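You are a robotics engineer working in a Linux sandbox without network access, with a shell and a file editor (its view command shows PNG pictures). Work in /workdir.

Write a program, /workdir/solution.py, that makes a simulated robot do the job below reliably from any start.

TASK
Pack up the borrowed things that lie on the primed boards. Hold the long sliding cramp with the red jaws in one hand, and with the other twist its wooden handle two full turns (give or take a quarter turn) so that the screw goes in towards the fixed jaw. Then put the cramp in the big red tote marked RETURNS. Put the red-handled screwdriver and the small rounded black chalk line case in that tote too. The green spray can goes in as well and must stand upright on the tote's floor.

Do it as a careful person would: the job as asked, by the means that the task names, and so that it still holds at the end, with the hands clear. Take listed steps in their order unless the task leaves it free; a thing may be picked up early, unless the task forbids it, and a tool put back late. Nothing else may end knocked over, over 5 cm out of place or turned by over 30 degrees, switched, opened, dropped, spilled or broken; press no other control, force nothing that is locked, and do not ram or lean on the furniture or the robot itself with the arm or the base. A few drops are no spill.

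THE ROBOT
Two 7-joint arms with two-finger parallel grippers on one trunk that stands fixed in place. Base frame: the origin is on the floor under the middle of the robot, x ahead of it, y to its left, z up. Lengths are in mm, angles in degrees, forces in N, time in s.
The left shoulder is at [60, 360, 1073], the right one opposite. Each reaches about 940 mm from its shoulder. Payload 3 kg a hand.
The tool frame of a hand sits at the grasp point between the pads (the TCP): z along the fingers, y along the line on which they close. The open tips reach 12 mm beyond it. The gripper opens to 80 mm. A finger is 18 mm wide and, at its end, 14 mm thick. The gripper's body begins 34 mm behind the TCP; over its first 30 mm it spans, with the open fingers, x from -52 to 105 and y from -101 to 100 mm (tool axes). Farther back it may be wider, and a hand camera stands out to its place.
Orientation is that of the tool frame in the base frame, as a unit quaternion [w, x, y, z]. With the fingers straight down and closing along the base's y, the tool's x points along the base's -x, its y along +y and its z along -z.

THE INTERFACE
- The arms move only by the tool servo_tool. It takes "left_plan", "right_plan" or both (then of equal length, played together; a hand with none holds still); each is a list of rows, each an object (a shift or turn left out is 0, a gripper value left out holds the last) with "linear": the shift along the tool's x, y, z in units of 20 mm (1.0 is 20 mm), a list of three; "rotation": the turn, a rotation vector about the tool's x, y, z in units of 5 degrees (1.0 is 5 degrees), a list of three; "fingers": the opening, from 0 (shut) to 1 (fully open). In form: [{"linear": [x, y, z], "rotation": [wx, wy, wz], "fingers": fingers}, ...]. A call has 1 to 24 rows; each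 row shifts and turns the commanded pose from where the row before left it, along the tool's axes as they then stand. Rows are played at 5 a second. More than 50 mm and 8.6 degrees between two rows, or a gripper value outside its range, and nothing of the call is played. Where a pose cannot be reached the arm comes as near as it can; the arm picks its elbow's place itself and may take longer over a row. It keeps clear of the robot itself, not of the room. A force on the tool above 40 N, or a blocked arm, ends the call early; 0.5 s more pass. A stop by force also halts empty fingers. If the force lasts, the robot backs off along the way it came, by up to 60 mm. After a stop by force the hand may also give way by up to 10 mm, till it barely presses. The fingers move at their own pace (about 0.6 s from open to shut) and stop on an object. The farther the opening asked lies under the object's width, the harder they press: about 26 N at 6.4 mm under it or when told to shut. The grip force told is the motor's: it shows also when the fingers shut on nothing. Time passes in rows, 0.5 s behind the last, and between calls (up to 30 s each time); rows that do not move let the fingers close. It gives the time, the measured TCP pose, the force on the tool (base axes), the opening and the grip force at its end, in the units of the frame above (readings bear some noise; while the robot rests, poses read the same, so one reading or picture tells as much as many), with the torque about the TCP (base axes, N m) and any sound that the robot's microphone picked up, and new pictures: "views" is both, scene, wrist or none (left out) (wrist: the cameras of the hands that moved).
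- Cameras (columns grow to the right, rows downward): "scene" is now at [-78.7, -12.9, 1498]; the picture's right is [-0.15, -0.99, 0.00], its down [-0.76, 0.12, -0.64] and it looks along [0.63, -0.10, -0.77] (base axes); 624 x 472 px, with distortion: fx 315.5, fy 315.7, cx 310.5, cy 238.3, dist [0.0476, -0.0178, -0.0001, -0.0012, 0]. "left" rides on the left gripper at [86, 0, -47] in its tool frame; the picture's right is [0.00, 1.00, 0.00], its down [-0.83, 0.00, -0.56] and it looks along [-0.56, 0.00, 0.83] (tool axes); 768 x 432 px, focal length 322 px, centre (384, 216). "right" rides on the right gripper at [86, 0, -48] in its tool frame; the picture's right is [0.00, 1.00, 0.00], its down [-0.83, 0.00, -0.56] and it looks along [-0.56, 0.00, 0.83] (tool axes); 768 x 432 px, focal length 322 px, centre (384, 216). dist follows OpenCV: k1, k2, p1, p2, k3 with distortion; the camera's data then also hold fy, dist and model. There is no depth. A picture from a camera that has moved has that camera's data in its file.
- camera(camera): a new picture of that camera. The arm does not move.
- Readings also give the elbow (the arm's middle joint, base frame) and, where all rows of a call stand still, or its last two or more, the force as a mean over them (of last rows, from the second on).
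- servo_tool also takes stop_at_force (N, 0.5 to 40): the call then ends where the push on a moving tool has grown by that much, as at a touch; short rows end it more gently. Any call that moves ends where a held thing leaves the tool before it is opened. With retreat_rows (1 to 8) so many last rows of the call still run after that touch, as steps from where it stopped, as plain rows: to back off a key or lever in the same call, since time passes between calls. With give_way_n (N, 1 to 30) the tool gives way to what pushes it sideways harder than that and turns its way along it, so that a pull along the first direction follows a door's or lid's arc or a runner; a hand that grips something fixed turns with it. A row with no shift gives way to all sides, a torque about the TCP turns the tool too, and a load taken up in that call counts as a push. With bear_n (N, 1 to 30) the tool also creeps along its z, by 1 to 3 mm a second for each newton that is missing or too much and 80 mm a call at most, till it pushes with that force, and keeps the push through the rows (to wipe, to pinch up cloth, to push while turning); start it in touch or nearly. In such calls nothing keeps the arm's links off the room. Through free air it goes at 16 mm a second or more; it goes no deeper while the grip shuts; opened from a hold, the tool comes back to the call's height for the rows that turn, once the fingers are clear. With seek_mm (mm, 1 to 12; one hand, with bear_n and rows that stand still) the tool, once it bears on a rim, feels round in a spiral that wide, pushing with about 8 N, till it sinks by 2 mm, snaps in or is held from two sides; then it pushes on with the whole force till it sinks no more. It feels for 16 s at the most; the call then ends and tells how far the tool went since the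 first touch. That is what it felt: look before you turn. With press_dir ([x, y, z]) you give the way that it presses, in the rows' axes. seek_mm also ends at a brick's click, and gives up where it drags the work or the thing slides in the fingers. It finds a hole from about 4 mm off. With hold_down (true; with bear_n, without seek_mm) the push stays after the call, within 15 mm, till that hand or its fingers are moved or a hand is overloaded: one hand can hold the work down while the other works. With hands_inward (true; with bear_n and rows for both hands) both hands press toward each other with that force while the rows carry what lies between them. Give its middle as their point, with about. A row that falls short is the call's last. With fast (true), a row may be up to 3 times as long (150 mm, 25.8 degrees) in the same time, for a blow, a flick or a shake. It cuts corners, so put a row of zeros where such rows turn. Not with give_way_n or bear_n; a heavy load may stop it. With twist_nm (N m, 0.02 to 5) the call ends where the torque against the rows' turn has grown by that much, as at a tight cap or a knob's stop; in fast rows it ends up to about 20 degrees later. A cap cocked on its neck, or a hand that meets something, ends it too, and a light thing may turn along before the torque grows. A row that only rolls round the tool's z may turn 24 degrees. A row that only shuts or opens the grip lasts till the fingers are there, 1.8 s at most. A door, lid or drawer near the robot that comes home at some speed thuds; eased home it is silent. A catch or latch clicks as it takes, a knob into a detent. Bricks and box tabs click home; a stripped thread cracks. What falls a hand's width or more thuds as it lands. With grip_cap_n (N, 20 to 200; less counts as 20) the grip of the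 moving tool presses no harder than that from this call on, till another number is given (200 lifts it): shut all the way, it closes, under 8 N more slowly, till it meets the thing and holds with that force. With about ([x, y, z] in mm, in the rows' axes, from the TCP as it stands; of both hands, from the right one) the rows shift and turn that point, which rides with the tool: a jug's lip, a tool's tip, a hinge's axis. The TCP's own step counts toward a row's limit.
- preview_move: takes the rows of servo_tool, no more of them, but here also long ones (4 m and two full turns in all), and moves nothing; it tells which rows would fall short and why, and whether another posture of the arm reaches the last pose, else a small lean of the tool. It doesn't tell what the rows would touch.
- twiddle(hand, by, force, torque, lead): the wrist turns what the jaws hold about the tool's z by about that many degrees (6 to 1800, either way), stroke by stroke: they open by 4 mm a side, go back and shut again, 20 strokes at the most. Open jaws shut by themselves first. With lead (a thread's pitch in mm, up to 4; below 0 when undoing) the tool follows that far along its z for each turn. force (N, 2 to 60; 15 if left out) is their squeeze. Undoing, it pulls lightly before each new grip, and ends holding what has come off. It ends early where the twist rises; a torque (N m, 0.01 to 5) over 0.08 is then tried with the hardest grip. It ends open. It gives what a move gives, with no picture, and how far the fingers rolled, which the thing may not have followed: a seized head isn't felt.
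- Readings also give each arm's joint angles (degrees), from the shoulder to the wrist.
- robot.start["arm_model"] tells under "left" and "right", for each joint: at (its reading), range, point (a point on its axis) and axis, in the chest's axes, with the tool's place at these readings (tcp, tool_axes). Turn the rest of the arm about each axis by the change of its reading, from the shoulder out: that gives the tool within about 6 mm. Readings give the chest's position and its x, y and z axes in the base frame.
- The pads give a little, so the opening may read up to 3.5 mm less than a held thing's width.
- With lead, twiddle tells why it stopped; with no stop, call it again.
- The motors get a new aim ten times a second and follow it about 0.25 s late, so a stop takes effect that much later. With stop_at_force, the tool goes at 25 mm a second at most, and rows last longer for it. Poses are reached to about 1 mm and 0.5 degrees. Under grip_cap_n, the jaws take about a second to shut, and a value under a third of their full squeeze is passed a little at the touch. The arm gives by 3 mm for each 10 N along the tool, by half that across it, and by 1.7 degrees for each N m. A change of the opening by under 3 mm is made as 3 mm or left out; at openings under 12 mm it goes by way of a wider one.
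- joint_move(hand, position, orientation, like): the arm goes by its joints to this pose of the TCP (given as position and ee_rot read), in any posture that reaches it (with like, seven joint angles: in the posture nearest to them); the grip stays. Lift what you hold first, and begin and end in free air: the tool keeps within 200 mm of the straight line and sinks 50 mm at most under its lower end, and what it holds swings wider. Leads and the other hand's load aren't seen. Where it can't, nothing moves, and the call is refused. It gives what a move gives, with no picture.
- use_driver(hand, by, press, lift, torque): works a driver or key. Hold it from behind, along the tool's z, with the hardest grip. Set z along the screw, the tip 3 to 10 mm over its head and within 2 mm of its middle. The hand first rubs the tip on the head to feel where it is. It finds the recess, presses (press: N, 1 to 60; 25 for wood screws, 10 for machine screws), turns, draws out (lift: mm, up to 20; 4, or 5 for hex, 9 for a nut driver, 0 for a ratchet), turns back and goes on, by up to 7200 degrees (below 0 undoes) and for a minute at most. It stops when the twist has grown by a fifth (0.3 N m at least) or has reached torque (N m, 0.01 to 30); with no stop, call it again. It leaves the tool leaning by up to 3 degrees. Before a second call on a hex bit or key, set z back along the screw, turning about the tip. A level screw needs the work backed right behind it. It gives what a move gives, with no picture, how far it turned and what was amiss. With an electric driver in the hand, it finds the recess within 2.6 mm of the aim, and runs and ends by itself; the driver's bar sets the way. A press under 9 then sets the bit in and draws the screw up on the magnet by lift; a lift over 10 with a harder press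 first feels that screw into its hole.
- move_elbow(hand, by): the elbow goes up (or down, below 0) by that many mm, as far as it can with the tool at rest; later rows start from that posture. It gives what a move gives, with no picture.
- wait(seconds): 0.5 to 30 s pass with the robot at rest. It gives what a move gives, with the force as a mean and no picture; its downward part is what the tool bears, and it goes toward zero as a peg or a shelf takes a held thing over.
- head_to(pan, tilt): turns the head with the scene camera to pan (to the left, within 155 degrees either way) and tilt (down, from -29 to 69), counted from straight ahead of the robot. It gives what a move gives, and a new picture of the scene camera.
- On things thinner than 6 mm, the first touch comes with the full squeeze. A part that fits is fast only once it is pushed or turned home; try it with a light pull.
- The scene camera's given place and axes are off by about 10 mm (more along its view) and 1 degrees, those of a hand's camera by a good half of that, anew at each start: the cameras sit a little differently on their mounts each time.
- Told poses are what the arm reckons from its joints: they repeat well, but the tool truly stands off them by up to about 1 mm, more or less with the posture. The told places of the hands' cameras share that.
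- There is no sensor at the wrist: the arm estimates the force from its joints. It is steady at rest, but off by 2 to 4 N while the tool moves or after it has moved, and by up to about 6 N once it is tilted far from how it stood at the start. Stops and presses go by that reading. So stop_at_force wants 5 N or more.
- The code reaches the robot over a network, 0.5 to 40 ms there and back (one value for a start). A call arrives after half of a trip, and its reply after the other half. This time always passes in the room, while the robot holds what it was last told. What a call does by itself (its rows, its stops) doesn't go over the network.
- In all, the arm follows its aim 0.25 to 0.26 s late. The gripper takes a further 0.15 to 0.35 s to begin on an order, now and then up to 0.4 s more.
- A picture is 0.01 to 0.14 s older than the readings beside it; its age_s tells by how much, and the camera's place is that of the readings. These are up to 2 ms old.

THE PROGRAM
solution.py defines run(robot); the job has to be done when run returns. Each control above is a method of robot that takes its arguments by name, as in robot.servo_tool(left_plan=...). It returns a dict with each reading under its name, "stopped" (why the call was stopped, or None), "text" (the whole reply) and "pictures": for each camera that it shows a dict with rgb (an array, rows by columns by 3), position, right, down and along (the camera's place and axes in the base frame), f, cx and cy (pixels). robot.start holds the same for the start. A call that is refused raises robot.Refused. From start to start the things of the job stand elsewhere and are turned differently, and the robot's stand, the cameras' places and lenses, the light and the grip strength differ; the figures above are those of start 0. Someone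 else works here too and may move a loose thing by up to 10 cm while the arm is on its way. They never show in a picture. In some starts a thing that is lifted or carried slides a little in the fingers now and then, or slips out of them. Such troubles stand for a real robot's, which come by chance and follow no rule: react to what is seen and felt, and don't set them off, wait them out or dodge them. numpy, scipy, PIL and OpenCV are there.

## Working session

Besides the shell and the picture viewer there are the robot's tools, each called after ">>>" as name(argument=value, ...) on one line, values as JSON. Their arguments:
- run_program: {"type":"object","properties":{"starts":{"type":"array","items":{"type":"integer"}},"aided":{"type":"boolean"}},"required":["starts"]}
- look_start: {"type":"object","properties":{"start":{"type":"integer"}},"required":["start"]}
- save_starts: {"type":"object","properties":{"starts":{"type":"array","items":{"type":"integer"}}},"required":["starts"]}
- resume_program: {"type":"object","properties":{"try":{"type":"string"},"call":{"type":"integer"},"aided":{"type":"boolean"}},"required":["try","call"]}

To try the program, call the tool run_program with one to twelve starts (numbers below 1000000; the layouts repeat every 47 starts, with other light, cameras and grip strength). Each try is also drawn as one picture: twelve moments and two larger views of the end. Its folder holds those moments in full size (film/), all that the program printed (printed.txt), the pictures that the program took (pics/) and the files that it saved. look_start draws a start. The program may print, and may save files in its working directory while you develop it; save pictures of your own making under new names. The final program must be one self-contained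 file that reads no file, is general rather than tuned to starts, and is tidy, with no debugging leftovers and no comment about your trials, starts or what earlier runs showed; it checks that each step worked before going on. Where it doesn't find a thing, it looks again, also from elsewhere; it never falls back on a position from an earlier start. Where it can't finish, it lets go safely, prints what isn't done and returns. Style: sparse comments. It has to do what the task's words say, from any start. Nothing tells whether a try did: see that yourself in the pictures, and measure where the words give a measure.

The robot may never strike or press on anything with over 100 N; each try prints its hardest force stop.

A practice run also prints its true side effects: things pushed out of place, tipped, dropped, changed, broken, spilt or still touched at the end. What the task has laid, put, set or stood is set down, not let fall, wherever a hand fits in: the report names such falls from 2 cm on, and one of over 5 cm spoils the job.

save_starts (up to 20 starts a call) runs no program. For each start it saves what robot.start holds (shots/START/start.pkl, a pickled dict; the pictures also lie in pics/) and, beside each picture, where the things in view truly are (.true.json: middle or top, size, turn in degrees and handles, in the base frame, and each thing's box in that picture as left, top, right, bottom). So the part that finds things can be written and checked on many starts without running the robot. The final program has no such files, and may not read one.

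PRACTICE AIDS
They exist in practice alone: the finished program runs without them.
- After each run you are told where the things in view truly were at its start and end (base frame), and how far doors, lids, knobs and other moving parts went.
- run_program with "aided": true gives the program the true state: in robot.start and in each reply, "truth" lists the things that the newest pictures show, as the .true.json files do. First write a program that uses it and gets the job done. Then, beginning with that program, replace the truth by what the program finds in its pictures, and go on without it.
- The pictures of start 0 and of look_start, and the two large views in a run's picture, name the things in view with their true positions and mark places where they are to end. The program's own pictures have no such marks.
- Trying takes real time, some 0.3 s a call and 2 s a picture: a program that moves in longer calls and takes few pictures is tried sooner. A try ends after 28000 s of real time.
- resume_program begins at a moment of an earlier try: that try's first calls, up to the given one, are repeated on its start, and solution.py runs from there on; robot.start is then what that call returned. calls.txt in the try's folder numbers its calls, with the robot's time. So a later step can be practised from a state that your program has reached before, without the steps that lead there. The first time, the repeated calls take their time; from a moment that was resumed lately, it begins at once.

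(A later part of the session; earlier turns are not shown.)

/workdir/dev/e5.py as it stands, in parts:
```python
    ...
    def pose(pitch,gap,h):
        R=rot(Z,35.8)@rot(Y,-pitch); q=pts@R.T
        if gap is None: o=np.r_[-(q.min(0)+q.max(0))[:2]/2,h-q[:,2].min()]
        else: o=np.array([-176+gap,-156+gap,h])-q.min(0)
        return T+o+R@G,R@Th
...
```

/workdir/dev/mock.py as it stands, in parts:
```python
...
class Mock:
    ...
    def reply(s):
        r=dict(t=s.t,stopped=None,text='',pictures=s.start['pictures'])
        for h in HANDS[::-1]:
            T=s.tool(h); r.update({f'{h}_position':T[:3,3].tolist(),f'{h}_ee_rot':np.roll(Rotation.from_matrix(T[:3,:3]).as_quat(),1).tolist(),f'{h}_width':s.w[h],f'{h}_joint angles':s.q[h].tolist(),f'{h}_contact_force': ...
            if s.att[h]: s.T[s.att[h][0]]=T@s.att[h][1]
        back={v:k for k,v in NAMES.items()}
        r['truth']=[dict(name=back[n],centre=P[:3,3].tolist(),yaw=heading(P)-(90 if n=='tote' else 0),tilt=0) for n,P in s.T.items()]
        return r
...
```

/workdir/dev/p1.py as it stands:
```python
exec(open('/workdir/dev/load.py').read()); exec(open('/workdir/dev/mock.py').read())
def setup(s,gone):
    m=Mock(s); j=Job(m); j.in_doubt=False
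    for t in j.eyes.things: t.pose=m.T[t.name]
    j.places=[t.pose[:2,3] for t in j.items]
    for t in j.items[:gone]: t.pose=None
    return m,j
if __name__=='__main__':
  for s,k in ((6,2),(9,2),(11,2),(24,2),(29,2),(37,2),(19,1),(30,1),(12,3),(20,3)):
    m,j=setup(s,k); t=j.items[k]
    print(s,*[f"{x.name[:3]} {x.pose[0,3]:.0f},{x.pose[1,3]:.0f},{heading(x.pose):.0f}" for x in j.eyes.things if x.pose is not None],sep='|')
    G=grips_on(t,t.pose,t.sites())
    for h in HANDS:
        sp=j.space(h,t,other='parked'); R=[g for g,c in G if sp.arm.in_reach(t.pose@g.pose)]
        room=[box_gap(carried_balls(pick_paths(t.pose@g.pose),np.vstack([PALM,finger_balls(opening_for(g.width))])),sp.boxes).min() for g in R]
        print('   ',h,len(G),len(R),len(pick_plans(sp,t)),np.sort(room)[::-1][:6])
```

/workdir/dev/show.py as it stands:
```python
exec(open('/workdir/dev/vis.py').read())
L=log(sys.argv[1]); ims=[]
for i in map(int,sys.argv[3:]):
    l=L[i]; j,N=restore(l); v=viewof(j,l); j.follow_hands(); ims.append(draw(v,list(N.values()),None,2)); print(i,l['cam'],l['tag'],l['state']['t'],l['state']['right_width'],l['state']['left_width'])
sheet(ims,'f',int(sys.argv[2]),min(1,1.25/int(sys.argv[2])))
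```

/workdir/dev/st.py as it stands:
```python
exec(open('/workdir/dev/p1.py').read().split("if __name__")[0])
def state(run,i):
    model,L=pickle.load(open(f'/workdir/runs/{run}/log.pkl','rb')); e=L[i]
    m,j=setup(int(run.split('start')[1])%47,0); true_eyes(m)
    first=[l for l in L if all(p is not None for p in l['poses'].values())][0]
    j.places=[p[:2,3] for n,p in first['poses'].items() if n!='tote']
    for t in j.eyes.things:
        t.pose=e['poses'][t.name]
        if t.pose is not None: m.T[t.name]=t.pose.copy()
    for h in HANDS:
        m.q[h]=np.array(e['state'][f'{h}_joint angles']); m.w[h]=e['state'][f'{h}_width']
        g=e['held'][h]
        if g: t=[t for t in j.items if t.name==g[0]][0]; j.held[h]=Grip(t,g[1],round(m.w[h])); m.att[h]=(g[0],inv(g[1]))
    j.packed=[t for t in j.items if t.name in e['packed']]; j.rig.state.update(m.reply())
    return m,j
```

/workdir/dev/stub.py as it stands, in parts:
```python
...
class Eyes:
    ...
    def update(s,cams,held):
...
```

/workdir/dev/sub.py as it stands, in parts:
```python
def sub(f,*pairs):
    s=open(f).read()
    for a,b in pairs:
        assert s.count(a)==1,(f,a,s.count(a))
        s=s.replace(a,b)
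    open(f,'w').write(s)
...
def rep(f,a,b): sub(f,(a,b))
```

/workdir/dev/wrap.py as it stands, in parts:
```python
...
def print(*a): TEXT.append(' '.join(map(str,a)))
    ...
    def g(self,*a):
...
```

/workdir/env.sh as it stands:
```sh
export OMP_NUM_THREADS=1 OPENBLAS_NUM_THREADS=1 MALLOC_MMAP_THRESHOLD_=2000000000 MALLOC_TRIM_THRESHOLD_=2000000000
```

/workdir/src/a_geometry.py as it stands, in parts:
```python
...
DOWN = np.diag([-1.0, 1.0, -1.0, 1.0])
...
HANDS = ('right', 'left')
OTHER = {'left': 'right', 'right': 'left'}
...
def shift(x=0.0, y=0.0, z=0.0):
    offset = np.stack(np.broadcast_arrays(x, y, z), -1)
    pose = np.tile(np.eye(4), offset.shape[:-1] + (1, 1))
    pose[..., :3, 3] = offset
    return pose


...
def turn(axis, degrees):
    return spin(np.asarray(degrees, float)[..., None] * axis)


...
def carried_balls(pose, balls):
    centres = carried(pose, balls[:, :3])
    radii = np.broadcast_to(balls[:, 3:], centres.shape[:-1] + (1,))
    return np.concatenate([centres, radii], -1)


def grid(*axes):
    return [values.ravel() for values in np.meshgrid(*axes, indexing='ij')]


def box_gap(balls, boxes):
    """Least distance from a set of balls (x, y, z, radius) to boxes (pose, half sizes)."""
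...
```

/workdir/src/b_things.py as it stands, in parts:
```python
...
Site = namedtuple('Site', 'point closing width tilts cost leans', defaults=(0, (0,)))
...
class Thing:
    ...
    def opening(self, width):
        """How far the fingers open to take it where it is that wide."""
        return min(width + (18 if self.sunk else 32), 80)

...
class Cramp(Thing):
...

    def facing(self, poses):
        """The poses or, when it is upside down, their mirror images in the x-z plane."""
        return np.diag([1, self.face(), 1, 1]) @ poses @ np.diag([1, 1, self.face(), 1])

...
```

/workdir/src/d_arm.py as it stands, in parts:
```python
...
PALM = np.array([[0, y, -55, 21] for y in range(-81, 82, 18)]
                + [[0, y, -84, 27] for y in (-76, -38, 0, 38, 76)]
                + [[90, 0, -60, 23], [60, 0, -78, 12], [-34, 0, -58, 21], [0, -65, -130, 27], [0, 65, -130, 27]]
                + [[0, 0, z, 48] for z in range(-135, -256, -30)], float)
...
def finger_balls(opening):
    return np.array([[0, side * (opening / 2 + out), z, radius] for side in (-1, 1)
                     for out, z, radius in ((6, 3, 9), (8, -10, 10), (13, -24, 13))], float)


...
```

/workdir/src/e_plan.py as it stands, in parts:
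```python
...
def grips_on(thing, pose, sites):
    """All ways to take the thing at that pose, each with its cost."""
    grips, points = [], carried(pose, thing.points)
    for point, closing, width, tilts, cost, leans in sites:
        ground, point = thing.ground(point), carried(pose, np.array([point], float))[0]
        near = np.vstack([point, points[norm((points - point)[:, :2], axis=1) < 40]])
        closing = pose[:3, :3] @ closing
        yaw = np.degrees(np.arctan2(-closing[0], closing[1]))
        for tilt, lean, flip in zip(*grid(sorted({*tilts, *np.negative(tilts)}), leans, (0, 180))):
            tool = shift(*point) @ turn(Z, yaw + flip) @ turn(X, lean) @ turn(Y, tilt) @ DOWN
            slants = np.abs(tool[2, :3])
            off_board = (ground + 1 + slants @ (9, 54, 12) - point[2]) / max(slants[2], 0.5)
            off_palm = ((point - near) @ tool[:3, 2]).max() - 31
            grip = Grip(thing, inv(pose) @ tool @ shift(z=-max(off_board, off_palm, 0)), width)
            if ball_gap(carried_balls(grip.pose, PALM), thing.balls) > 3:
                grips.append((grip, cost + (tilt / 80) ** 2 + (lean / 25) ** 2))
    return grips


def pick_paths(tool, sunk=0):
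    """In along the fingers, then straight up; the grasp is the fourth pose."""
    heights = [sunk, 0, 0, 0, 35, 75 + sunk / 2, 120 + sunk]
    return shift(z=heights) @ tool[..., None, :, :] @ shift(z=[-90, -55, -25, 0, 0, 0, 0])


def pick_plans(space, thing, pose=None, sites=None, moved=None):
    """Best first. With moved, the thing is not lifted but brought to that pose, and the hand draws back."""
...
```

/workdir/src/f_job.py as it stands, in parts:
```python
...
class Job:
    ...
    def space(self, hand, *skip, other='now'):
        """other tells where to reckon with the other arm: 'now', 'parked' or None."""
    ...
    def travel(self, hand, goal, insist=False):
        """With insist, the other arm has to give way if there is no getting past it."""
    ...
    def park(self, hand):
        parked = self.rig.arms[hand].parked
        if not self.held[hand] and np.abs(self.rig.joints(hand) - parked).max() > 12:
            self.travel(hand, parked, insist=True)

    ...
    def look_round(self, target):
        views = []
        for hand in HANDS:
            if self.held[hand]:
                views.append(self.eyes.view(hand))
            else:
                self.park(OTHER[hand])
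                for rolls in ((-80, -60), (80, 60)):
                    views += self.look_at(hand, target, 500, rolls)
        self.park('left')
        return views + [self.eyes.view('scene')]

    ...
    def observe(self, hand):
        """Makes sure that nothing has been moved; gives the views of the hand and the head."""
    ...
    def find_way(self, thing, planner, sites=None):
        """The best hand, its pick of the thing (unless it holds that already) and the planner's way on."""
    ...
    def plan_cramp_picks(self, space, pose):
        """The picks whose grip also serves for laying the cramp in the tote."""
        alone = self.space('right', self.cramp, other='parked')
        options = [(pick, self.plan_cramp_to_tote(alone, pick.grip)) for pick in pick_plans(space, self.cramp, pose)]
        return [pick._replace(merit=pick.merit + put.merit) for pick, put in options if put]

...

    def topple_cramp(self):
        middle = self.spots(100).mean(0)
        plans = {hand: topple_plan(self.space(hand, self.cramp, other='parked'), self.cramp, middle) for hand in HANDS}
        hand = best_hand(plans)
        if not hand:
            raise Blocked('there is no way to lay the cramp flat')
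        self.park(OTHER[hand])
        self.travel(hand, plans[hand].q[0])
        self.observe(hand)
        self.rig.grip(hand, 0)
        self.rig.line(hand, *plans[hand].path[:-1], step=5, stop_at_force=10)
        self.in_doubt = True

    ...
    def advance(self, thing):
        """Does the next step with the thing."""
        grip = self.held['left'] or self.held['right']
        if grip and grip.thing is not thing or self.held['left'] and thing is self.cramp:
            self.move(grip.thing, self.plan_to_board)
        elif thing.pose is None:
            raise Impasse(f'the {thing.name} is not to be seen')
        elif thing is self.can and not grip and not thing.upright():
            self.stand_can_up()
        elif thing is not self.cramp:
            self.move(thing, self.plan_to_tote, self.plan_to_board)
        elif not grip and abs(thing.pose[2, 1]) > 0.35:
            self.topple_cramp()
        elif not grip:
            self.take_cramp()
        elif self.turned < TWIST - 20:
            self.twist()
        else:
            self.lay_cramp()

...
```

```bash
cd /workdir; . ./env.sh; cat > /tmp/e1.py <<'E'
exec(open('/workdir/dev/sub.py').read())
B,P,J='/workdir/src/b_things.py','/workdir/src/e_plan.py','/workdir/src/f_job.py'
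rep(P,"""        yaw = np.degrees(np.arctan2(-closing[0], closing[1]))
        for tilt, lean, flip in zip(*grid(sorted({*tilts, *np.negative(tilts)}), leans, (0, 180))):
            tool = shift(*point) @ turn(Z, yaw + flip) @ turn(X, lean) @ turn(Y, tilt) @ DOWN
""","""        yaw, slope = np.degrees(np.arctan2((-closing[0], closing[2]), (closing[1], norm(closing[:2]))))
        slope *= abs(slope) > 15
        for tilt, lean, flip in zip(*grid(sorted({*tilts, *np.negative(tilts)}), leans, (0, 180))):
            tool = shift(*point) @ turn(Z, yaw) @ turn(X, slope + lean) @ turn(Z, flip) @ turn(Y, tilt) @ DOWN
""")
rep(J,"        elif not grip and abs(thing.pose[2, 1]) > 0.35:\n","        elif not grip and thing.on_edge():\n")
rep(B,"    def facing(self, poses):",'''    def on_edge(self):
        return abs(self.pose[2, 1]) > 0.35 and abs(self.pose[2, 0]) < 0.3

    def facing(self, poses):''')
rep(J,"""        self.park(OTHER[hand])
        self.travel(hand, plans[hand].q[0])
        self.observe(hand)
""","""        self.patience[self.cramp] -= 3
        self.park(OTHER[hand])
        self.travel(hand, plans[hand].q[0])
        self.observe(hand)
""")
E
python /tmp/e1.py; cat > /tmp/t3.py <<'E'
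exec(open('/workdir/dev/st.py').read())
model,L=pickle.load(open('/workdir/runs/030_start144/log.pkl','rb'))
i=[k for k,l in enumerate(L) if l['tag']=='topple_cramp'][0]
m,j=state('030_start144',i); c=j.cramp; print(c.pose.round(2), c.on_edge())
for h in HANDS: m.q[h]=j.rig.arms[h].parked
j.rig.state.update(m.reply())
for h in HANDS: print(h,len(pick_plans(j.space(h,c,other='parked'),c)))
print(len(j.plan_cramp_picks(j.space('right',c,other='parked'),c.pose)))
w=j.find_way(c,j.plan_to_board); print(w and (w[0],w[1].path[3].round(2)))
E
python /tmp/t3.py; ./mk.sh dev/wrap.py
```

```text
[[ -0.5  -0.8   0.1 434.9]
 [  0.7  -0.3   0.6  25. ]
 [ -0.5   0.4   0.8 916.1]
 [  0.    0.    0.    1. ]] False
right 4
left 4
0
('left', array([[ -0.4,   0.8,  -0.3, 427.6],
       [  0.9,   0.3,  -0.3, -12.4],
       [ -0.2,  -0.4,  -0.9, 943.7],
       [  0. ,   0. ,   0. ,   1. ]]))
1951 solution.py
```

>>> run_program(starts=[196,192,201,169,168,172,177,185,176,188,199,158], aided=true)

```text
start 196: the program ran to its end; ended at 435 s after 232 calls; force stops 0; side effects: none; picture: runs/033_start196/film.png
truly, at the start (base frame, mm): sliding cramp middle [400.0, 171.0, 821.0], turned -90.0 degrees; sliding cramp handle middle [372.0, 41.0, 826.0], turned to 0.0 degrees (shut 0.0, open 2880.0); returns tote middle [680.0, -210.0, 912.0], turned -90.0 degrees; screwdriver middle [721.0, 221.0, 824.0], turned -96.0 degrees; black chalk line middle [640.0, 244.0, 834.0], turned 52.0 degrees; primer spray can middle [752.0, 42.0, 902.0], turned 155.0 degrees; tote top [680.0, -210.0, 816.0], turned -90.0 degrees
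truly, at the end (base frame, mm): sliding cramp middle [666.0, -211.0, 870.0], turned -144.0 degrees; sliding cramp handle middle [550.0, -260.0, 896.0], turned to 723.9 degrees (shut 0.0, open 2880.0); returns tote middle [683.0, -211.0, 912.0], turned -90.0 degrees; screwdriver middle [725.0, -275.0, 828.0], turned -155.0 degrees; black chalk line middle [740.0, -116.0, 838.0], turned 121.0 degrees; primer spray can middle [678.0, -168.0, 906.0], turned 106.0 degrees
truly, parts that move: sliding cramp handle turns from 0 (shut) to 2880 (open) degrees: 0 at the start, 0 to 724 on the way, 723.9 at the end; sliding cramp jaw slides from 0 (shut) to 205 (open) mm: -0 at the start, -0 to 1.4 on the way, 1.4 at the end; sliding cramp pad slides from 0 (shut) to 16 (open) mm: 0 at the start, 0 to 4 on the way, 4 at the end
0 setbacks

start 192: the program ran to its end; ended at 431 s after 236 calls; force stops 0; side effects: none; picture: runs/033_start192/film.png
truly, at the start (base frame, mm): sliding cramp middle [400.0, 121.0, 821.0], turned -90.0 degrees; sliding cramp handle middle [372.0, -10.0, 826.0], turned to 0.0 degrees (shut 0.0, open 2880.0); returns tote middle [680.0, -260.0, 912.0], turned -90.0 degrees; screwdriver middle [551.0, 190.0, 824.0], turned -45.0 degrees; black chalk line middle [780.0, 172.0, 834.0], turned 118.0 degrees; primer spray can middle [936.0, 106.0, 902.0], turned 178.0 degrees; tote top [680.0, -260.0, 816.0], turned -90.0 degrees
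truly, at the end (base frame, mm): sliding cramp middle [664.0, -262.0, 870.0], turned -144.0 degrees; sliding cramp handle middle [549.0, -311.0, 896.0], turned to 736.6 degrees (shut 0.0, open 2880.0); returns tote middle [681.0, -262.0, 912.0], turned -90.0 degrees; screwdriver middle [739.0, -316.0, 828.0], turned -142.0 degrees; black chalk line middle [683.0, -199.0, 838.0], turned 90.0 degrees; primer spray can middle [631.0, -208.0, 906.0], turned -172.0 degrees; tote top [681.0, -262.0, 816.0], turned -90.0 degrees
truly, parts that move: sliding cramp handle turns from 0 (shut) to 2880 (open) degrees: 0 at the start, 0 to 736.6 on the way, 736.6 at the end; sliding cramp jaw slides from 0 (shut) to 205 (open) mm: -0 at the start, -0 to 1.7 on the way, 1.7 at the end; sliding cramp pad slides from 0 (shut) to 16 (open) mm: 0 at the start, 0 to 4.1 on the way, 4.1 at the end
0 setbacks

start 201: the program ran to its end; ended at 601 s after 322 calls; force stops 0; side effects: niche tape was dropped, not set down; black chalk line was let fall 20 cm into its place; picture: runs/033_start201/film.png
truly, at the start (base frame, mm): sliding cramp middle [400.0, 271.0, 821.0], turned -90.0 degrees; sliding cramp handle middle [372.0, 141.0, 826.0], turned to 0.0 degrees (shut 0.0, open 2880.0); returns tote middle [680.0, -110.0, 912.0], turned -90.0 degrees; screwdriver middle [561.0, 229.0, 824.0], turned -142.0 degrees; black chalk line middle [818.0, 252.0, 834.0], turned -115.0 degrees; primer spray can middle [950.0, 201.0, 902.0], turned -42.0 degrees; tote top [680.0, -110.0, 816.0], turned -90.0 degrees
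truly, at the end (base frame, mm): sliding cramp middle [697.0, -110.0, 870.0], turned 36.0 degrees; sliding cramp handle middle [813.0, -61.0, 896.0], turned to 718.2 degrees (shut 0.0, open 2880.0); returns tote middle [679.0, -110.0, 912.0], turned -90.0 degrees; screwdriver middle [683.0, -132.0, 863.0], turned 108.0 degrees; black chalk line middle [556.0, -106.0, 836.0], turned -23.0 degrees; primer spray can middle [630.0, -200.0, 906.0], turned -93.0 degrees
truly, parts that move: sliding cramp handle turns from 0 (shut) to 2880 (open) degrees: 0 at the start, 0 to 718.2 on the way, 718.2 at the end; sliding cramp jaw slides from 0 (shut) to 205 (open) mm: -0 at the start, -0 to 1.5 on the way, 1.5 at the end; sliding cramp pad slides from 0 (shut) to 16 (open) mm: 0 at the start, 0 to 4 on the way, 4 at the end
3 setbacks

start 169: the program ran to its end; ended at 528 s after 284 calls; force stops 0; side effects: screwdriver was let fall 2 cm into its place; picture: runs/033_start169/film.png
truly, at the start (base frame, mm): sliding cramp middle [400.0, 371.0, 821.0], turned -90.0 degrees; sliding cramp handle middle [372.0, 241.0, 826.0], turned to 0.0 degrees (shut 0.0, open 2880.0); returns tote middle [680.0, -10.0, 912.0], turned -90.0 degrees; screwdriver middle [607.0, 420.0, 825.0], turned 14.0 degrees; black chalk line middle [627.0, 336.0, 834.0], turned -11.0 degrees; primer spray can middle [950.0, 270.0, 902.0], turned 31.0 degrees; tote top [680.0, -10.0, 816.0], turned -90.0 degrees
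truly, at the end (base frame, mm): sliding cramp middle [700.0, -10.0, 870.0], turned 35.0 degrees; sliding cramp handle middle [817.0, 38.0, 897.0], turned to 725.8 degrees (shut 0.0, open 2880.0); returns tote middle [683.0, -10.0, 912.0], turned -90.0 degrees; screwdriver middle [566.0, -31.0, 838.0], turned -120.0 degrees; black chalk line middle [671.0, -97.0, 838.0], turned 68.0 degrees; primer spray can middle [760.0, -100.0, 906.0], turned 4.0 degrees; tote top [683.0, -10.0, 816.0], turned -90.0 degrees
truly, parts that move: sliding cramp handle turns from 0 (shut) to 2880 (open) degrees: 0 at the start, 0 to 725.9 on the way, 725.8 at the end; sliding cramp jaw slides from 0 (shut) to 205 (open) mm: -0 at the start, -0 to 1.1 on the way, 1.1 at the end; sliding cramp pad slides from 0 (shut) to 16 (open) mm: 0 at the start, 0 to 4 on the way, 4 at the end
2 setbacks

start 168: the program ran to its end; ended at 407 s after 221 calls; force stops 0; side effects: none; picture: runs/033_start168/film.png
truly, at the start (base frame, mm): sliding cramp middle [366.0, -124.0, 823.0], turned -56.0 degrees; sliding cramp handle middle [415.0, -248.0, 823.0], turned to 0.0 degrees (shut 0.0, open 2880.0); returns tote middle [680.0, -510.0, 912.0], turned -90.0 degrees; screwdriver middle [561.0, -123.0, 825.0], turned -88.0 degrees; black chalk line middle [637.0, -120.0, 834.0], turned 135.0 degrees; primer spray can middle [966.0, -222.0, 902.0], turned -150.0 degrees; tote top [680.0, -510.0, 816.0], turned -90.0 degrees
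truly, at the end (base frame, mm): sliding cramp middle [661.0, -511.0, 870.0], turned -145.0 degrees; sliding cramp handle middle [545.0, -559.0, 896.0], turned to 717.5 degrees (shut 0.0, open 2880.0); returns tote middle [679.0, -511.0, 912.0], turned -90.0 degrees; screwdriver middle [718.0, -582.0, 828.0], turned -155.0 degrees; black chalk line middle [691.0, -412.0, 838.0], turned 85.0 degrees; primer spray can middle [603.0, -426.0, 906.0], turned -62.0 degrees; tote top [679.0, -511.0, 816.0], turned -90.0 degrees
truly, parts that move: sliding cramp handle turns from 0 (shut) to 2880 (open) degrees: 0 at the start, 0 to 717.7 on the way, 717.5 at the end; sliding cramp jaw slides from 0 (shut) to 205 (open) mm: 0 at the start, 0 to 1.6 on the way, 1.6 at the end; sliding cramp pad slides from 0 (shut) to 16 (open) mm: 0 at the start, 0 to 4 on the way, 4 at the end
0 setbacks

start 172: the program ran to its end; ended at 496 s after 276 calls; force stops 0; side effects: none; picture: runs/033_start172/film.png
truly, at the start (base frame, mm): sliding cramp middle [400.0, 271.0, 821.0], turned -90.0 degrees; sliding cramp handle middle [372.0, 140.0, 826.0], turned to 0.0 degrees (shut 0.0, open 2880.0); returns tote middle [680.0, -110.0, 912.0], turned -90.0 degrees; screwdriver middle [632.0, 353.0, 824.0], turned -29.0 degrees; black chalk line middle [824.0, 162.0, 834.0], turned -106.0 degrees; primer spray can middle [945.0, 270.0, 902.0], turned -53.0 degrees; tote top [680.0, -110.0, 816.0], turned -90.0 degrees
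truly, at the end (base frame, mm): sliding cramp middle [701.0, -109.0, 870.0], turned 36.0 degrees; sliding cramp handle middle [816.0, -60.0, 896.0], turned to 723.4 degrees (shut 0.0, open 2880.0); returns tote middle [683.0, -109.0, 912.0], turned -90.0 degrees; screwdriver middle [638.0, -31.0, 828.0], turned 40.0 degrees; black chalk line middle [708.0, -177.0, 838.0], turned 119.0 degrees; primer spray can middle [634.0, -206.0, 906.0], turned -104.0 degrees; tote top [683.0, -109.0, 816.0], turned -90.0 degrees
truly, parts that move: sliding cramp handle turns from 0 (shut) to 2880 (open) degrees: 0 at the start, 0 to 723.4 on the way, 723.4 at the end; sliding cramp pad slides from 0 (shut) to 16 (open) mm: 0 at the start, 0 to 4 on the way, 4 at the end; sliding cramp jaw slides from 0 (shut) to 205 (open) mm: -0 at the start, -0 to 1.6 on the way, 1.6 at the end
2 setbacks

start 177: the program ran to its end; ended at 411 s after 225 calls; force stops 0; side effects: none; picture: runs/033_start177/film.png
truly, at the start (base frame, mm): sliding cramp middle [353.0, 271.0, 821.0], turned 103.0 degrees; sliding cramp handle middle [351.0, 404.0, 826.0], turned to 0.0 degrees (shut 0.0, open 2880.0); returns tote middle [680.0, -110.0, 912.0], turned -90.0 degrees; screwdriver middle [522.0, 302.0, 824.0], turned 102.0 degrees; black chalk line middle [642.0, 260.0, 834.0], turned -150.0 degrees; primer spray can middle [969.0, 297.0, 902.0], turned -93.0 degrees; tote top [680.0, -110.0, 816.0], turned -90.0 degrees
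truly, at the end (base frame, mm): sliding cramp middle [663.0, -111.0, 871.0], turned -144.0 degrees; sliding cramp handle middle [547.0, -160.0, 898.0], turned to 725.2 degrees (shut 0.0, open 2880.0); returns tote middle [681.0, -111.0, 912.0], turned -90.0 degrees; screwdriver middle [735.0, -20.0, 838.0], turned 32.0 degrees; black chalk line middle [790.0, -154.0, 838.0], turned -160.0 degrees; primer spray can middle [702.0, -206.0, 906.0], turned -143.0 degrees; tote top [681.0, -111.0, 816.0], turned -90.0 degrees
truly, parts that move: sliding cramp handle turns from 0 (shut) to 2880 (open) degrees: 0 at the start, 0 to 725.2 on the way, 725.2 at the end; sliding cramp jaw slides from 0 (shut) to 205 (open) mm: -0 at the start, -0 to 1.2 on the way, 1.2 at the end; sliding cramp pad slides from 0 (shut) to 16 (open) mm: 0 at the start, 0 to 4 on the way, 4 at the end
0 setbacks

start 185: the program ran to its end; ended at 538 s after 286 calls; force stops 1, the hardest at 40 N; side effects: none; picture: runs/033_start185/film.png
truly, at the start (base frame, mm): sliding cramp middle [377.0, 129.0, 821.0], turned -64.0 degrees; sliding cramp handle middle [409.0, -1.0, 826.0], turned to 0.0 degrees (shut 0.0, open 2880.0); returns tote middle [730.0, -260.0, 912.0], turned -90.0 degrees; screwdriver middle [587.0, 157.0, 824.0], turned -71.0 degrees; black chalk line middle [756.0, 81.0, 834.0], turned 139.0 degrees; primer spray can middle [910.0, 225.0, 902.0], turned -80.0 degrees; tote top [730.0, -260.0, 816.0], turned -90.0 degrees
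truly, at the end (base frame, mm): sliding cramp middle [750.0, -258.0, 870.0], turned 36.0 degrees; sliding cramp handle middle [865.0, -210.0, 896.0], turned to 721.0 degrees (shut 0.0, open 2880.0); returns tote middle [732.0, -258.0, 912.0], turned -90.0 degrees; screwdriver middle [746.0, -281.0, 863.0], turned 110.0 degrees; black chalk line middle [604.0, -253.0, 838.0], turned -29.0 degrees; primer spray can middle [666.0, -227.0, 906.0], turned -121.0 degrees; tote top [732.0, -258.0, 816.0], turned -90.0 degrees
truly, parts that move: sliding cramp handle turns from 0 (shut) to 2880 (open) degrees: 0 at the start, 0 to 721 on the way, 721 at the end; sliding cramp jaw slides from 0 (shut) to 205 (open) mm: -0 at the start, -0 to 2.1 on the way, 2.1 at the end; sliding cramp pad slides from 0 (shut) to 16 (open) mm: 0 at the start, 0 to 4 on the way, 4 at the end
0 setbacks

start 176: the program ran to its end; ended at 437 s after 232 calls; force stops 0; side effects: none; picture: runs/033_start176/film.png
truly, at the start (base frame, mm): sliding cramp middle [449.0, 164.0, 823.0], turned -58.0 degrees; sliding cramp handle middle [494.0, 39.0, 823.0], turned to 0.0 degrees (shut 0.0, open 2880.0); returns tote middle [680.0, -210.0, 912.0], turned -90.0 degrees; screwdriver middle [770.0, 217.0, 825.0], turned 7.0 degrees; black chalk line middle [645.0, 99.0, 834.0], turned -110.0 degrees; primer spray can middle [786.0, 59.0, 902.0], turned -84.0 degrees; tote top [680.0, -210.0, 816.0], turned -90.0 degrees; sliding cramp jaw middle [481.0, 113.0, 823.0], slid to 0.0 (shut 0.0, open 205.0)
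truly, at the end (base frame, mm): sliding cramp middle [661.0, -211.0, 870.0], turned -144.0 degrees; sliding cramp handle middle [545.0, -260.0, 896.0], turned to 718.3 degrees (shut 0.0, open 2880.0); returns tote middle [679.0, -211.0, 912.0], turned -90.0 degrees; screwdriver middle [712.0, -282.0, 828.0], turned -155.0 degrees; black chalk line middle [714.0, -124.0, 838.0], turned -67.0 degrees; primer spray can middle [628.0, -129.0, 906.0], turned -22.0 degrees
truly, parts that move: sliding cramp handle turns from 0 (shut) to 2880 (open) degrees: 0 at the start, 0 to 718.3 on the way, 718.3 at the end; sliding cramp jaw slides from 0 (shut) to 205 (open) mm: 0 at the start, 0 to 1.3 on the way, 1.3 at the end; sliding cramp pad slides from 0 (shut) to 16 (open) mm: 0 at the start, 0 to 4 on the way, 4 at the end
0 setbacks

start 188: the program ran to its end; ended at 509 s after 263 calls; force stops 0; side effects: none; picture: runs/033_start188/film.png
truly, at the start (base frame, mm): sliding cramp middle [400.0, 233.0, 823.0], turned 172.0 degrees; sliding cramp handle middle [275.0, 278.0, 823.0], turned to 0.0 degrees (shut 0.0, open 2880.0); returns tote middle [680.0, -210.0, 912.0], turned -90.0 degrees; screwdriver middle [665.0, 155.0, 825.0], turned 102.0 degrees; black chalk line middle [839.0, 47.0, 834.0], turned 171.0 degrees; primer spray can middle [786.0, 210.0, 902.0], turned -129.0 degrees; tote top [680.0, -210.0, 816.0], turned -90.0 degrees
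truly, at the end (base frame, mm): sliding cramp middle [665.0, -216.0, 870.0], turned -145.0 degrees; sliding cramp handle middle [548.0, -264.0, 896.0], turned to 727.9 degrees (shut 0.0, open 2880.0); returns tote middle [682.0, -216.0, 912.0], turned -91.0 degrees; screwdriver middle [724.0, -275.0, 828.0], turned -150.0 degrees; black chalk line middle [737.0, -133.0, 838.0], turned -68.0 degrees; primer spray can middle [634.0, -111.0, 906.0], turned -131.0 degrees; tote top [682.0, -216.0, 816.0], turned -91.0 degrees
truly, parts that move: sliding cramp handle turns from 0 (shut) to 2880 (open) degrees: 0 at the start, 0 to 728 on the way, 727.9 at the end; sliding cramp pad slides from 0 (shut) to 16 (open) mm: 0 at the start, 0 to 4 on the way, 4 at the end; sliding cramp jaw slides from 0 (shut) to 205 (open) mm: 0 at the start, 0 to 1.3 on the way, 1.3 at the end
0 setbacks

start 199: the program ran to its end; ended at 885 s after 440 calls; force stops 0; side effects: none; picture: runs/033_start199/film.png
truly, at the start (base frame, mm): sliding cramp middle [365.0, 67.0, 823.0], turned 120.0 degrees; sliding cramp handle middle [325.0, 195.0, 823.0], turned to 0.0 degrees (shut 0.0, open 2880.0); returns tote middle [680.0, -310.0, 912.0], turned -90.0 degrees; screwdriver middle [690.0, 100.0, 825.0], turned 90.0 degrees; black chalk line middle [874.0, 12.0, 834.0], turned 69.0 degrees; primer spray can middle [759.0, 149.0, 902.0], turned 101.0 degrees; tote top [680.0, -310.0, 816.0], turned -90.0 degrees
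truly, at the end (base frame, mm): sliding cramp middle [661.0, -311.0, 870.0], turned -144.0 degrees; sliding cramp handle middle [546.0, -359.0, 896.0], turned to 706.7 degrees (shut 0.0, open 2880.0); returns tote middle [679.0, -311.0, 912.0], turned -90.0 degrees; screwdriver middle [724.0, -379.0, 828.0], turned -152.0 degrees; black chalk line middle [723.0, -231.0, 838.0], turned -48.0 degrees; primer spray can middle [631.0, -230.0, 906.0], turned 119.0 degrees; tote top [679.0, -311.0, 816.0], turned -90.0 degrees
truly, parts that move: sliding cramp handle turns from 0 (shut) to 2880 (open) degrees: 0 at the start, 0 to 706.8 on the way, 706.7 at the end; sliding cramp pad slides from 0 (shut) to 16 (open) mm: 0 at the start, 0 to 3.9 on the way, 3.9 at the end; sliding cramp jaw slides from 0 (shut) to 205 (open) mm: 0 at the start, 0 to 2.4 on the way, 2.4 at the end
1 setbacks

start 158: the program ran to its end; ended at 547 s after 286 calls; force stops 0; side effects: none; picture: runs/033_start158/film.png
truly, at the start (base frame, mm): sliding cramp middle [418.0, 211.0, 823.0], turned -54.0 degrees; sliding cramp handle middle [471.0, 89.0, 823.0], turned to 0.0 degrees (shut 0.0, open 2880.0); returns tote middle [730.0, -160.0, 912.0], turned -90.0 degrees; screwdriver middle [642.0, 261.0, 825.0], turned -81.0 degrees; black chalk line middle [836.0, 97.0, 834.0], turned 150.0 degrees; primer spray can middle [785.0, 237.0, 902.0], turned -34.0 degrees; tote top [730.0, -160.0, 816.0], turned -90.0 degrees
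truly, at the end (base frame, mm): sliding cramp middle [749.0, -159.0, 870.0], turned 36.0 degrees; sliding cramp handle middle [864.0, -111.0, 896.0], turned to 720.8 degrees (shut 0.0, open 2880.0); returns tote middle [731.0, -159.0, 912.0], turned -90.0 degrees; screwdriver middle [718.0, -176.0, 864.0], turned 105.0 degrees; black chalk line middle [812.0, -208.0, 838.0], turned 136.0 degrees; primer spray can middle [655.0, -124.0, 906.0], turned -97.0 degrees; tote top [731.0, -159.0, 816.0], turned -90.0 degrees
truly, parts that move: sliding cramp handle turns from 0 (shut) to 2880 (open) degrees: 0 at the start, 0 to 720.9 on the way, 720.8 at the end; sliding cramp jaw slides from 0 (shut) to 205 (open) mm: 0 at the start, 0 to 2.8 on the way, 2.8 at the end; sliding cramp pad slides from 0 (shut) to 16 (open) mm: 0 at the start, 0 to 4 on the way, 4 at the end
0 setbacks
```

```bash
cd /workdir; tail -48 runs/033_start201/log.txt | cut -c1-170; echo ------169; grep -n -A14 "pick.*screwdriver" runs/033_start169/log.txt | cut -c1-150 | tail -32; grep -h -B3 "Setback\|servo_tool" runs/033_start{169,172,199,185}/log.txt | cut -c1-170
```

```text
   #21 cramp s0.5 m0.57 d[1 -0 -9 0 3 -0] e[5 3 -7]t30
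   #22 cramp s0.5 m0.65 d[-3 -1 4 -1 -2 -0] e[1 -1 -2]t12
220 pick right screwdriver 1.9 [0.2 0.2 -1.0]
   #24 screw s0.7 m0.83 d[-1 1 0 0 0 -0] e[1 -1 0]t23
   #25 screw s1.0 m0.73 d[-0 -0 0 -0 0 0] e[2 -0 1]t23
250 put right 3.2 [699 -177 850]
   #27 tote UNSEEN s0.0 m0.00 d[0 -0 0 0 -0 0] e[3 -1 1]
   #27 screw s1.6 m0.35 d[6 -1 -1 -0 -0 0] e[1 3 5]t31
   touch [702 -184 855]
   #28 screw s0.7 m0.79 d[-3 4 -3 -0 1 1] e[-1 1 6]t28
291 pick left chalk line 1.7 [0.2 0.5 -0.9]
   #30 chalk s1.0 m1.00 d[-1 1 -0 -0 -0 0] e[-1 -0 1]
   #31 chalk UNSEEN s1.0 m0.01 d[-0 0 0 0 -0 -0] e[15 -52 1]
Setback: the chalk line is not where it was expected.
344 survey [1 1 0] [-0 0 0] [1 1 -0]
344 pick left chalk line 1.7 [0.2 0.5 -0.9]
   #38 chalk s1.0 m1.00 d[-1 -0 -0 -0 -0 -0] e[-1 -0 0]
   #39 chalk s1.0 m1.00 d[0 0 -0 0 -0 0] e[-1 -0 -0]
367 put left 4.3 [547 241 833]
   #41 tote UNSEEN s0.0 m0.00 d[0 0 -0 0 -0 0] e[1 1 0]
   #41 chalk s1.0 m0.87 d[1 0 -0 -0 -1 0] e[-0 -0 -0]
   touch [548 241 835]
   #42 chalk s1.0 m1.00 d[0 0 -0 0 -0 0] e[-1 1 0]
398 pick right chalk line 1.1 [-0.1 0.5 -0.9]
   #44 chalk s1.0 m0.97 d[0 -3 0 -0 1 -0] e[2 2 0]
   #45 chalk s1.0 m0.89 d[0 0 0 0 0 -0] e[2 2 1]
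   touch [550 243 834]
413 put right 1.7 [547 -113 837]
422 joint_move stopped (right hand): the held thing left the tool; the commanded pose is now the measured one
Setback: the chalk line slipped out of the fingers.
457 survey [1 0 1] [1 0 2]t90 [1 1 -0]
457 pick left spray can 1.2 [0.6 -0.4 -0.6]
   #52 spray s1.0 m0.86 d[-2 -0 0 -0 -0 0] e[-0 -1 0]
   #53 spray s1.0 m0.82 d[1 1 0 0 0 -0] e[-0 1 0]
478 put left 5.1 [629 -206 980]
482 joint_move stopped (left hand): the held thing left the tool; the commanded pose is now the measured one
Setback: the spray can slipped out of the fingers.
518 survey [2 1 0] [1 1 -0]
518 pick left spray can 1.7 [0.3 -0.5 -0.8]
   #60 spray s1.0 m0.84 d[-1 0 -0 0 -0 0] e[0 1 -0]
   #61 spray s1.0 m0.62 d[0 -1 0 0 -0 -0] e[1 0 -0]
537 put left 5.6 [632 -200 977]
   #63 tote UNSEEN s0.0 m0.00 d[0 0 0 -0 -0 -0] e[2 1 0]
   #63 spray s1.3 m0.79 d[0 -1 2 0 0 -0] e[0 1 2]t1
   touch [631 -199 976]
   #64 spray UNSEEN s0.0 m0.00 d[0 -0 0 0 -0 0] e[1 0 2]
601 survey [1 -0 1]
601 end; real 1433 cpu 98
------169
30:339 pick left screwdriver 1.2 [-0.3 -0.1 -1.0]
31-   #39 screw s1.0 m0.58 d[0 1 -0 0 0 -0] e[2 1 1]t23
32-   #40 screw s1.0 m0.51 d[0 0 -0 -0 0 0] e[2 1 0]t23
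33-352 put left -0.6 [607 68 843]
34-   #42 screw s1.6 m0.49 d[-1 -0 -13 -0 5 -1] e[0 -2 -0]t36
35-370 put left 0.1 [604 33 852]
36-   #44 tote UNSEEN s0.0 m0.00 d[-0 -0 0 -0 -0 -0] e[-0 1 0]
37-   #44 screw s0.9 m0.51 d[-1 -0 1 0 0 0] e[1 -0 1]t33
38-   touch [603 32 856]
39-   #45 screw s0.8 m0.85 d[4 1 -4 -1 5 1] e[2 2 35]t23
40-390 pick left chalk line 1.2 [-0.3 -0.0 -1.0]
41-   #47 chalk s1.0 m0.99 d[1 1 -0 -0 -0 0] e[2 -0 -0]
42-   #48 chalk s1.0 m0.86 d[0 -0 0 0 -0 0] e[2 -0 -0]
43-411 put left 1.5 [676 -94 841]
44-   #50 chalk s1.3 m0.60 d[1 -1 1 0 0 1] e[2 1 -1]t22
   #10 cramp s0.2 m0.67 d[0 0 -0 0 0 -0] e[2 0 -1]t2
   touch [432 413 827]
53 put left 1.0 [388 325 828]
56 servo_tool stopped in row 10 (left hand): the held thing left the tool; the commanded pose is now the measured 
Setback: the cramp slipped out of the fingers.
--
146 twist
158 joint_move was refused: it found no way there; nothing moved
   #24 cramp s1.5 m0.60 d[1 -0 -2 1 -0 1] e[0 -1 -0]t47
Setback: the fingers are not on the handle.
--
   #24 screw s0.8 m0.77 d[-0 1 0 -0 0 0] e[1 0 0]t23
   #25 screw s0.7 m0.74 d[-0 -0 0 0 0 0] e[1 0 0]t23
242 put left 2.3 [601 -64 848]
Setback: the spray can is no longer where it was.
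--
   #32 screw s1.0 m0.81 d[-2 -1 -5 0 -3 -0] e[-2 -3 25]t23
277 rake
277 make_room
Setback: there is no way to move the screwdriver.
--
   #34 screw s0.6 m0.81 d[-2 0 -2 -0 -2 -0] e[1 1 1]t23
343 pick left chalk line -0.4 [0.5 -0.2 -0.9]
   #36 chalk UNSEEN s1.0 m0.00 d[0 0 -0 0 -0 -0] e[-73 -15 0]
Setback: the chalk line is not where it was expected.
--
25 pick right cramp 1.6 [-0.1 0.2 -1.0]
   #9 cramp s0.5 m0.66 d[2 1 -0 0 0 -0] e[-0 -1 0]t2
   #10 cramp s0.2 m0.55 d[1 0 0 0 -0 -0] e[0 -1 0]t2
66 servo_tool stopped in row 1 (right hand): the force on the tool passed its limit at 40 N (the readings are from
```

```bash
cd /workdir; . ./env.sh; python dev/show.py 033_start201 2 46 47 48 50 >/dev/null 2>&1; cat > /tmp/t3.py <<'E'
exec(open('/workdir/dev/st.py').read())
m,j=state('033_start201',51); c=j.chalk; j.packed.remove(c); c.sunk=130; print(c.pose.round(2))
for h in HANDS: m.q[h]=j.rig.arms[h].parked
j.rig.state.update(m.reply())
sp=j.space('right',c,other='parked')
for by in range(-90,90,15):
    w=np.ptp(c.points@turn(Z,by)[:3,1])
    G=grips_on(c,c.pose,[Site((0,0,-6),turn(Z,by)[:3,1],w,(0,15,30,40,50))])
    R=[box_gap(carried_balls(pick_paths(c.pose@g.pose,130),np.vstack([PALM,finger_balls(c.opening(w))])),sp.boxes).min() for g,_ in G]
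    print(by,round(w),np.sort(R)[::-1][:5],[len(pick_plans(j.space(h,c,other='parked'),c,sites=[Site((0,0,-6),turn(Z,by)[:3,1],w,(0,15,30,40,50))])) for h in HANDS])
E
python /tmp/t3.py
```

```text
[[  -0.9   -0.4   -0.1  556.9]
 [   0.4   -0.9   -0.2 -105.6]
 [  -0.1   -0.2    1.   837.5]
 [   0.     0.     0.     1. ]]
-90 68 [-22.  -22.  -26.6 -26.6 -27.7] [0, 0]
-75 69 [-17.9 -17.9 -20.  -20.  -22.3] [0, 0]
-60 68 [-17.9 -17.9 -20.  -20.  -22.3] [0, 0]
-45 63 [-22.2 -22.2 -26.5 -26.5 -26.7] [0, 0]
-30 57 [-12.8 -12.8 -13.6 -13.6 -22.2] [0, 0]
-15 48 [ -3.9  -5.5  -5.5 -14.  -14.6] [0, 0]
0 37 [ -0.8  -1.3 -10.7 -14.  -17.5] [0, 0]
15 48 [ -1.  -12.1 -13.  -13.7 -15.9] [0, 0]
30 57 [ -6.   -9.5 -12.4 -13.9 -16.8] [0, 0]
45 63 [-11.1 -12.5 -12.6 -12.6 -13.2] [0, 0]
60 68 [-10.6 -10.6 -13.8 -13.8 -14.2] [0, 0]
75 69 [-15.4 -15.4 -23.4 -23.4 -23.9] [0, 0]
```

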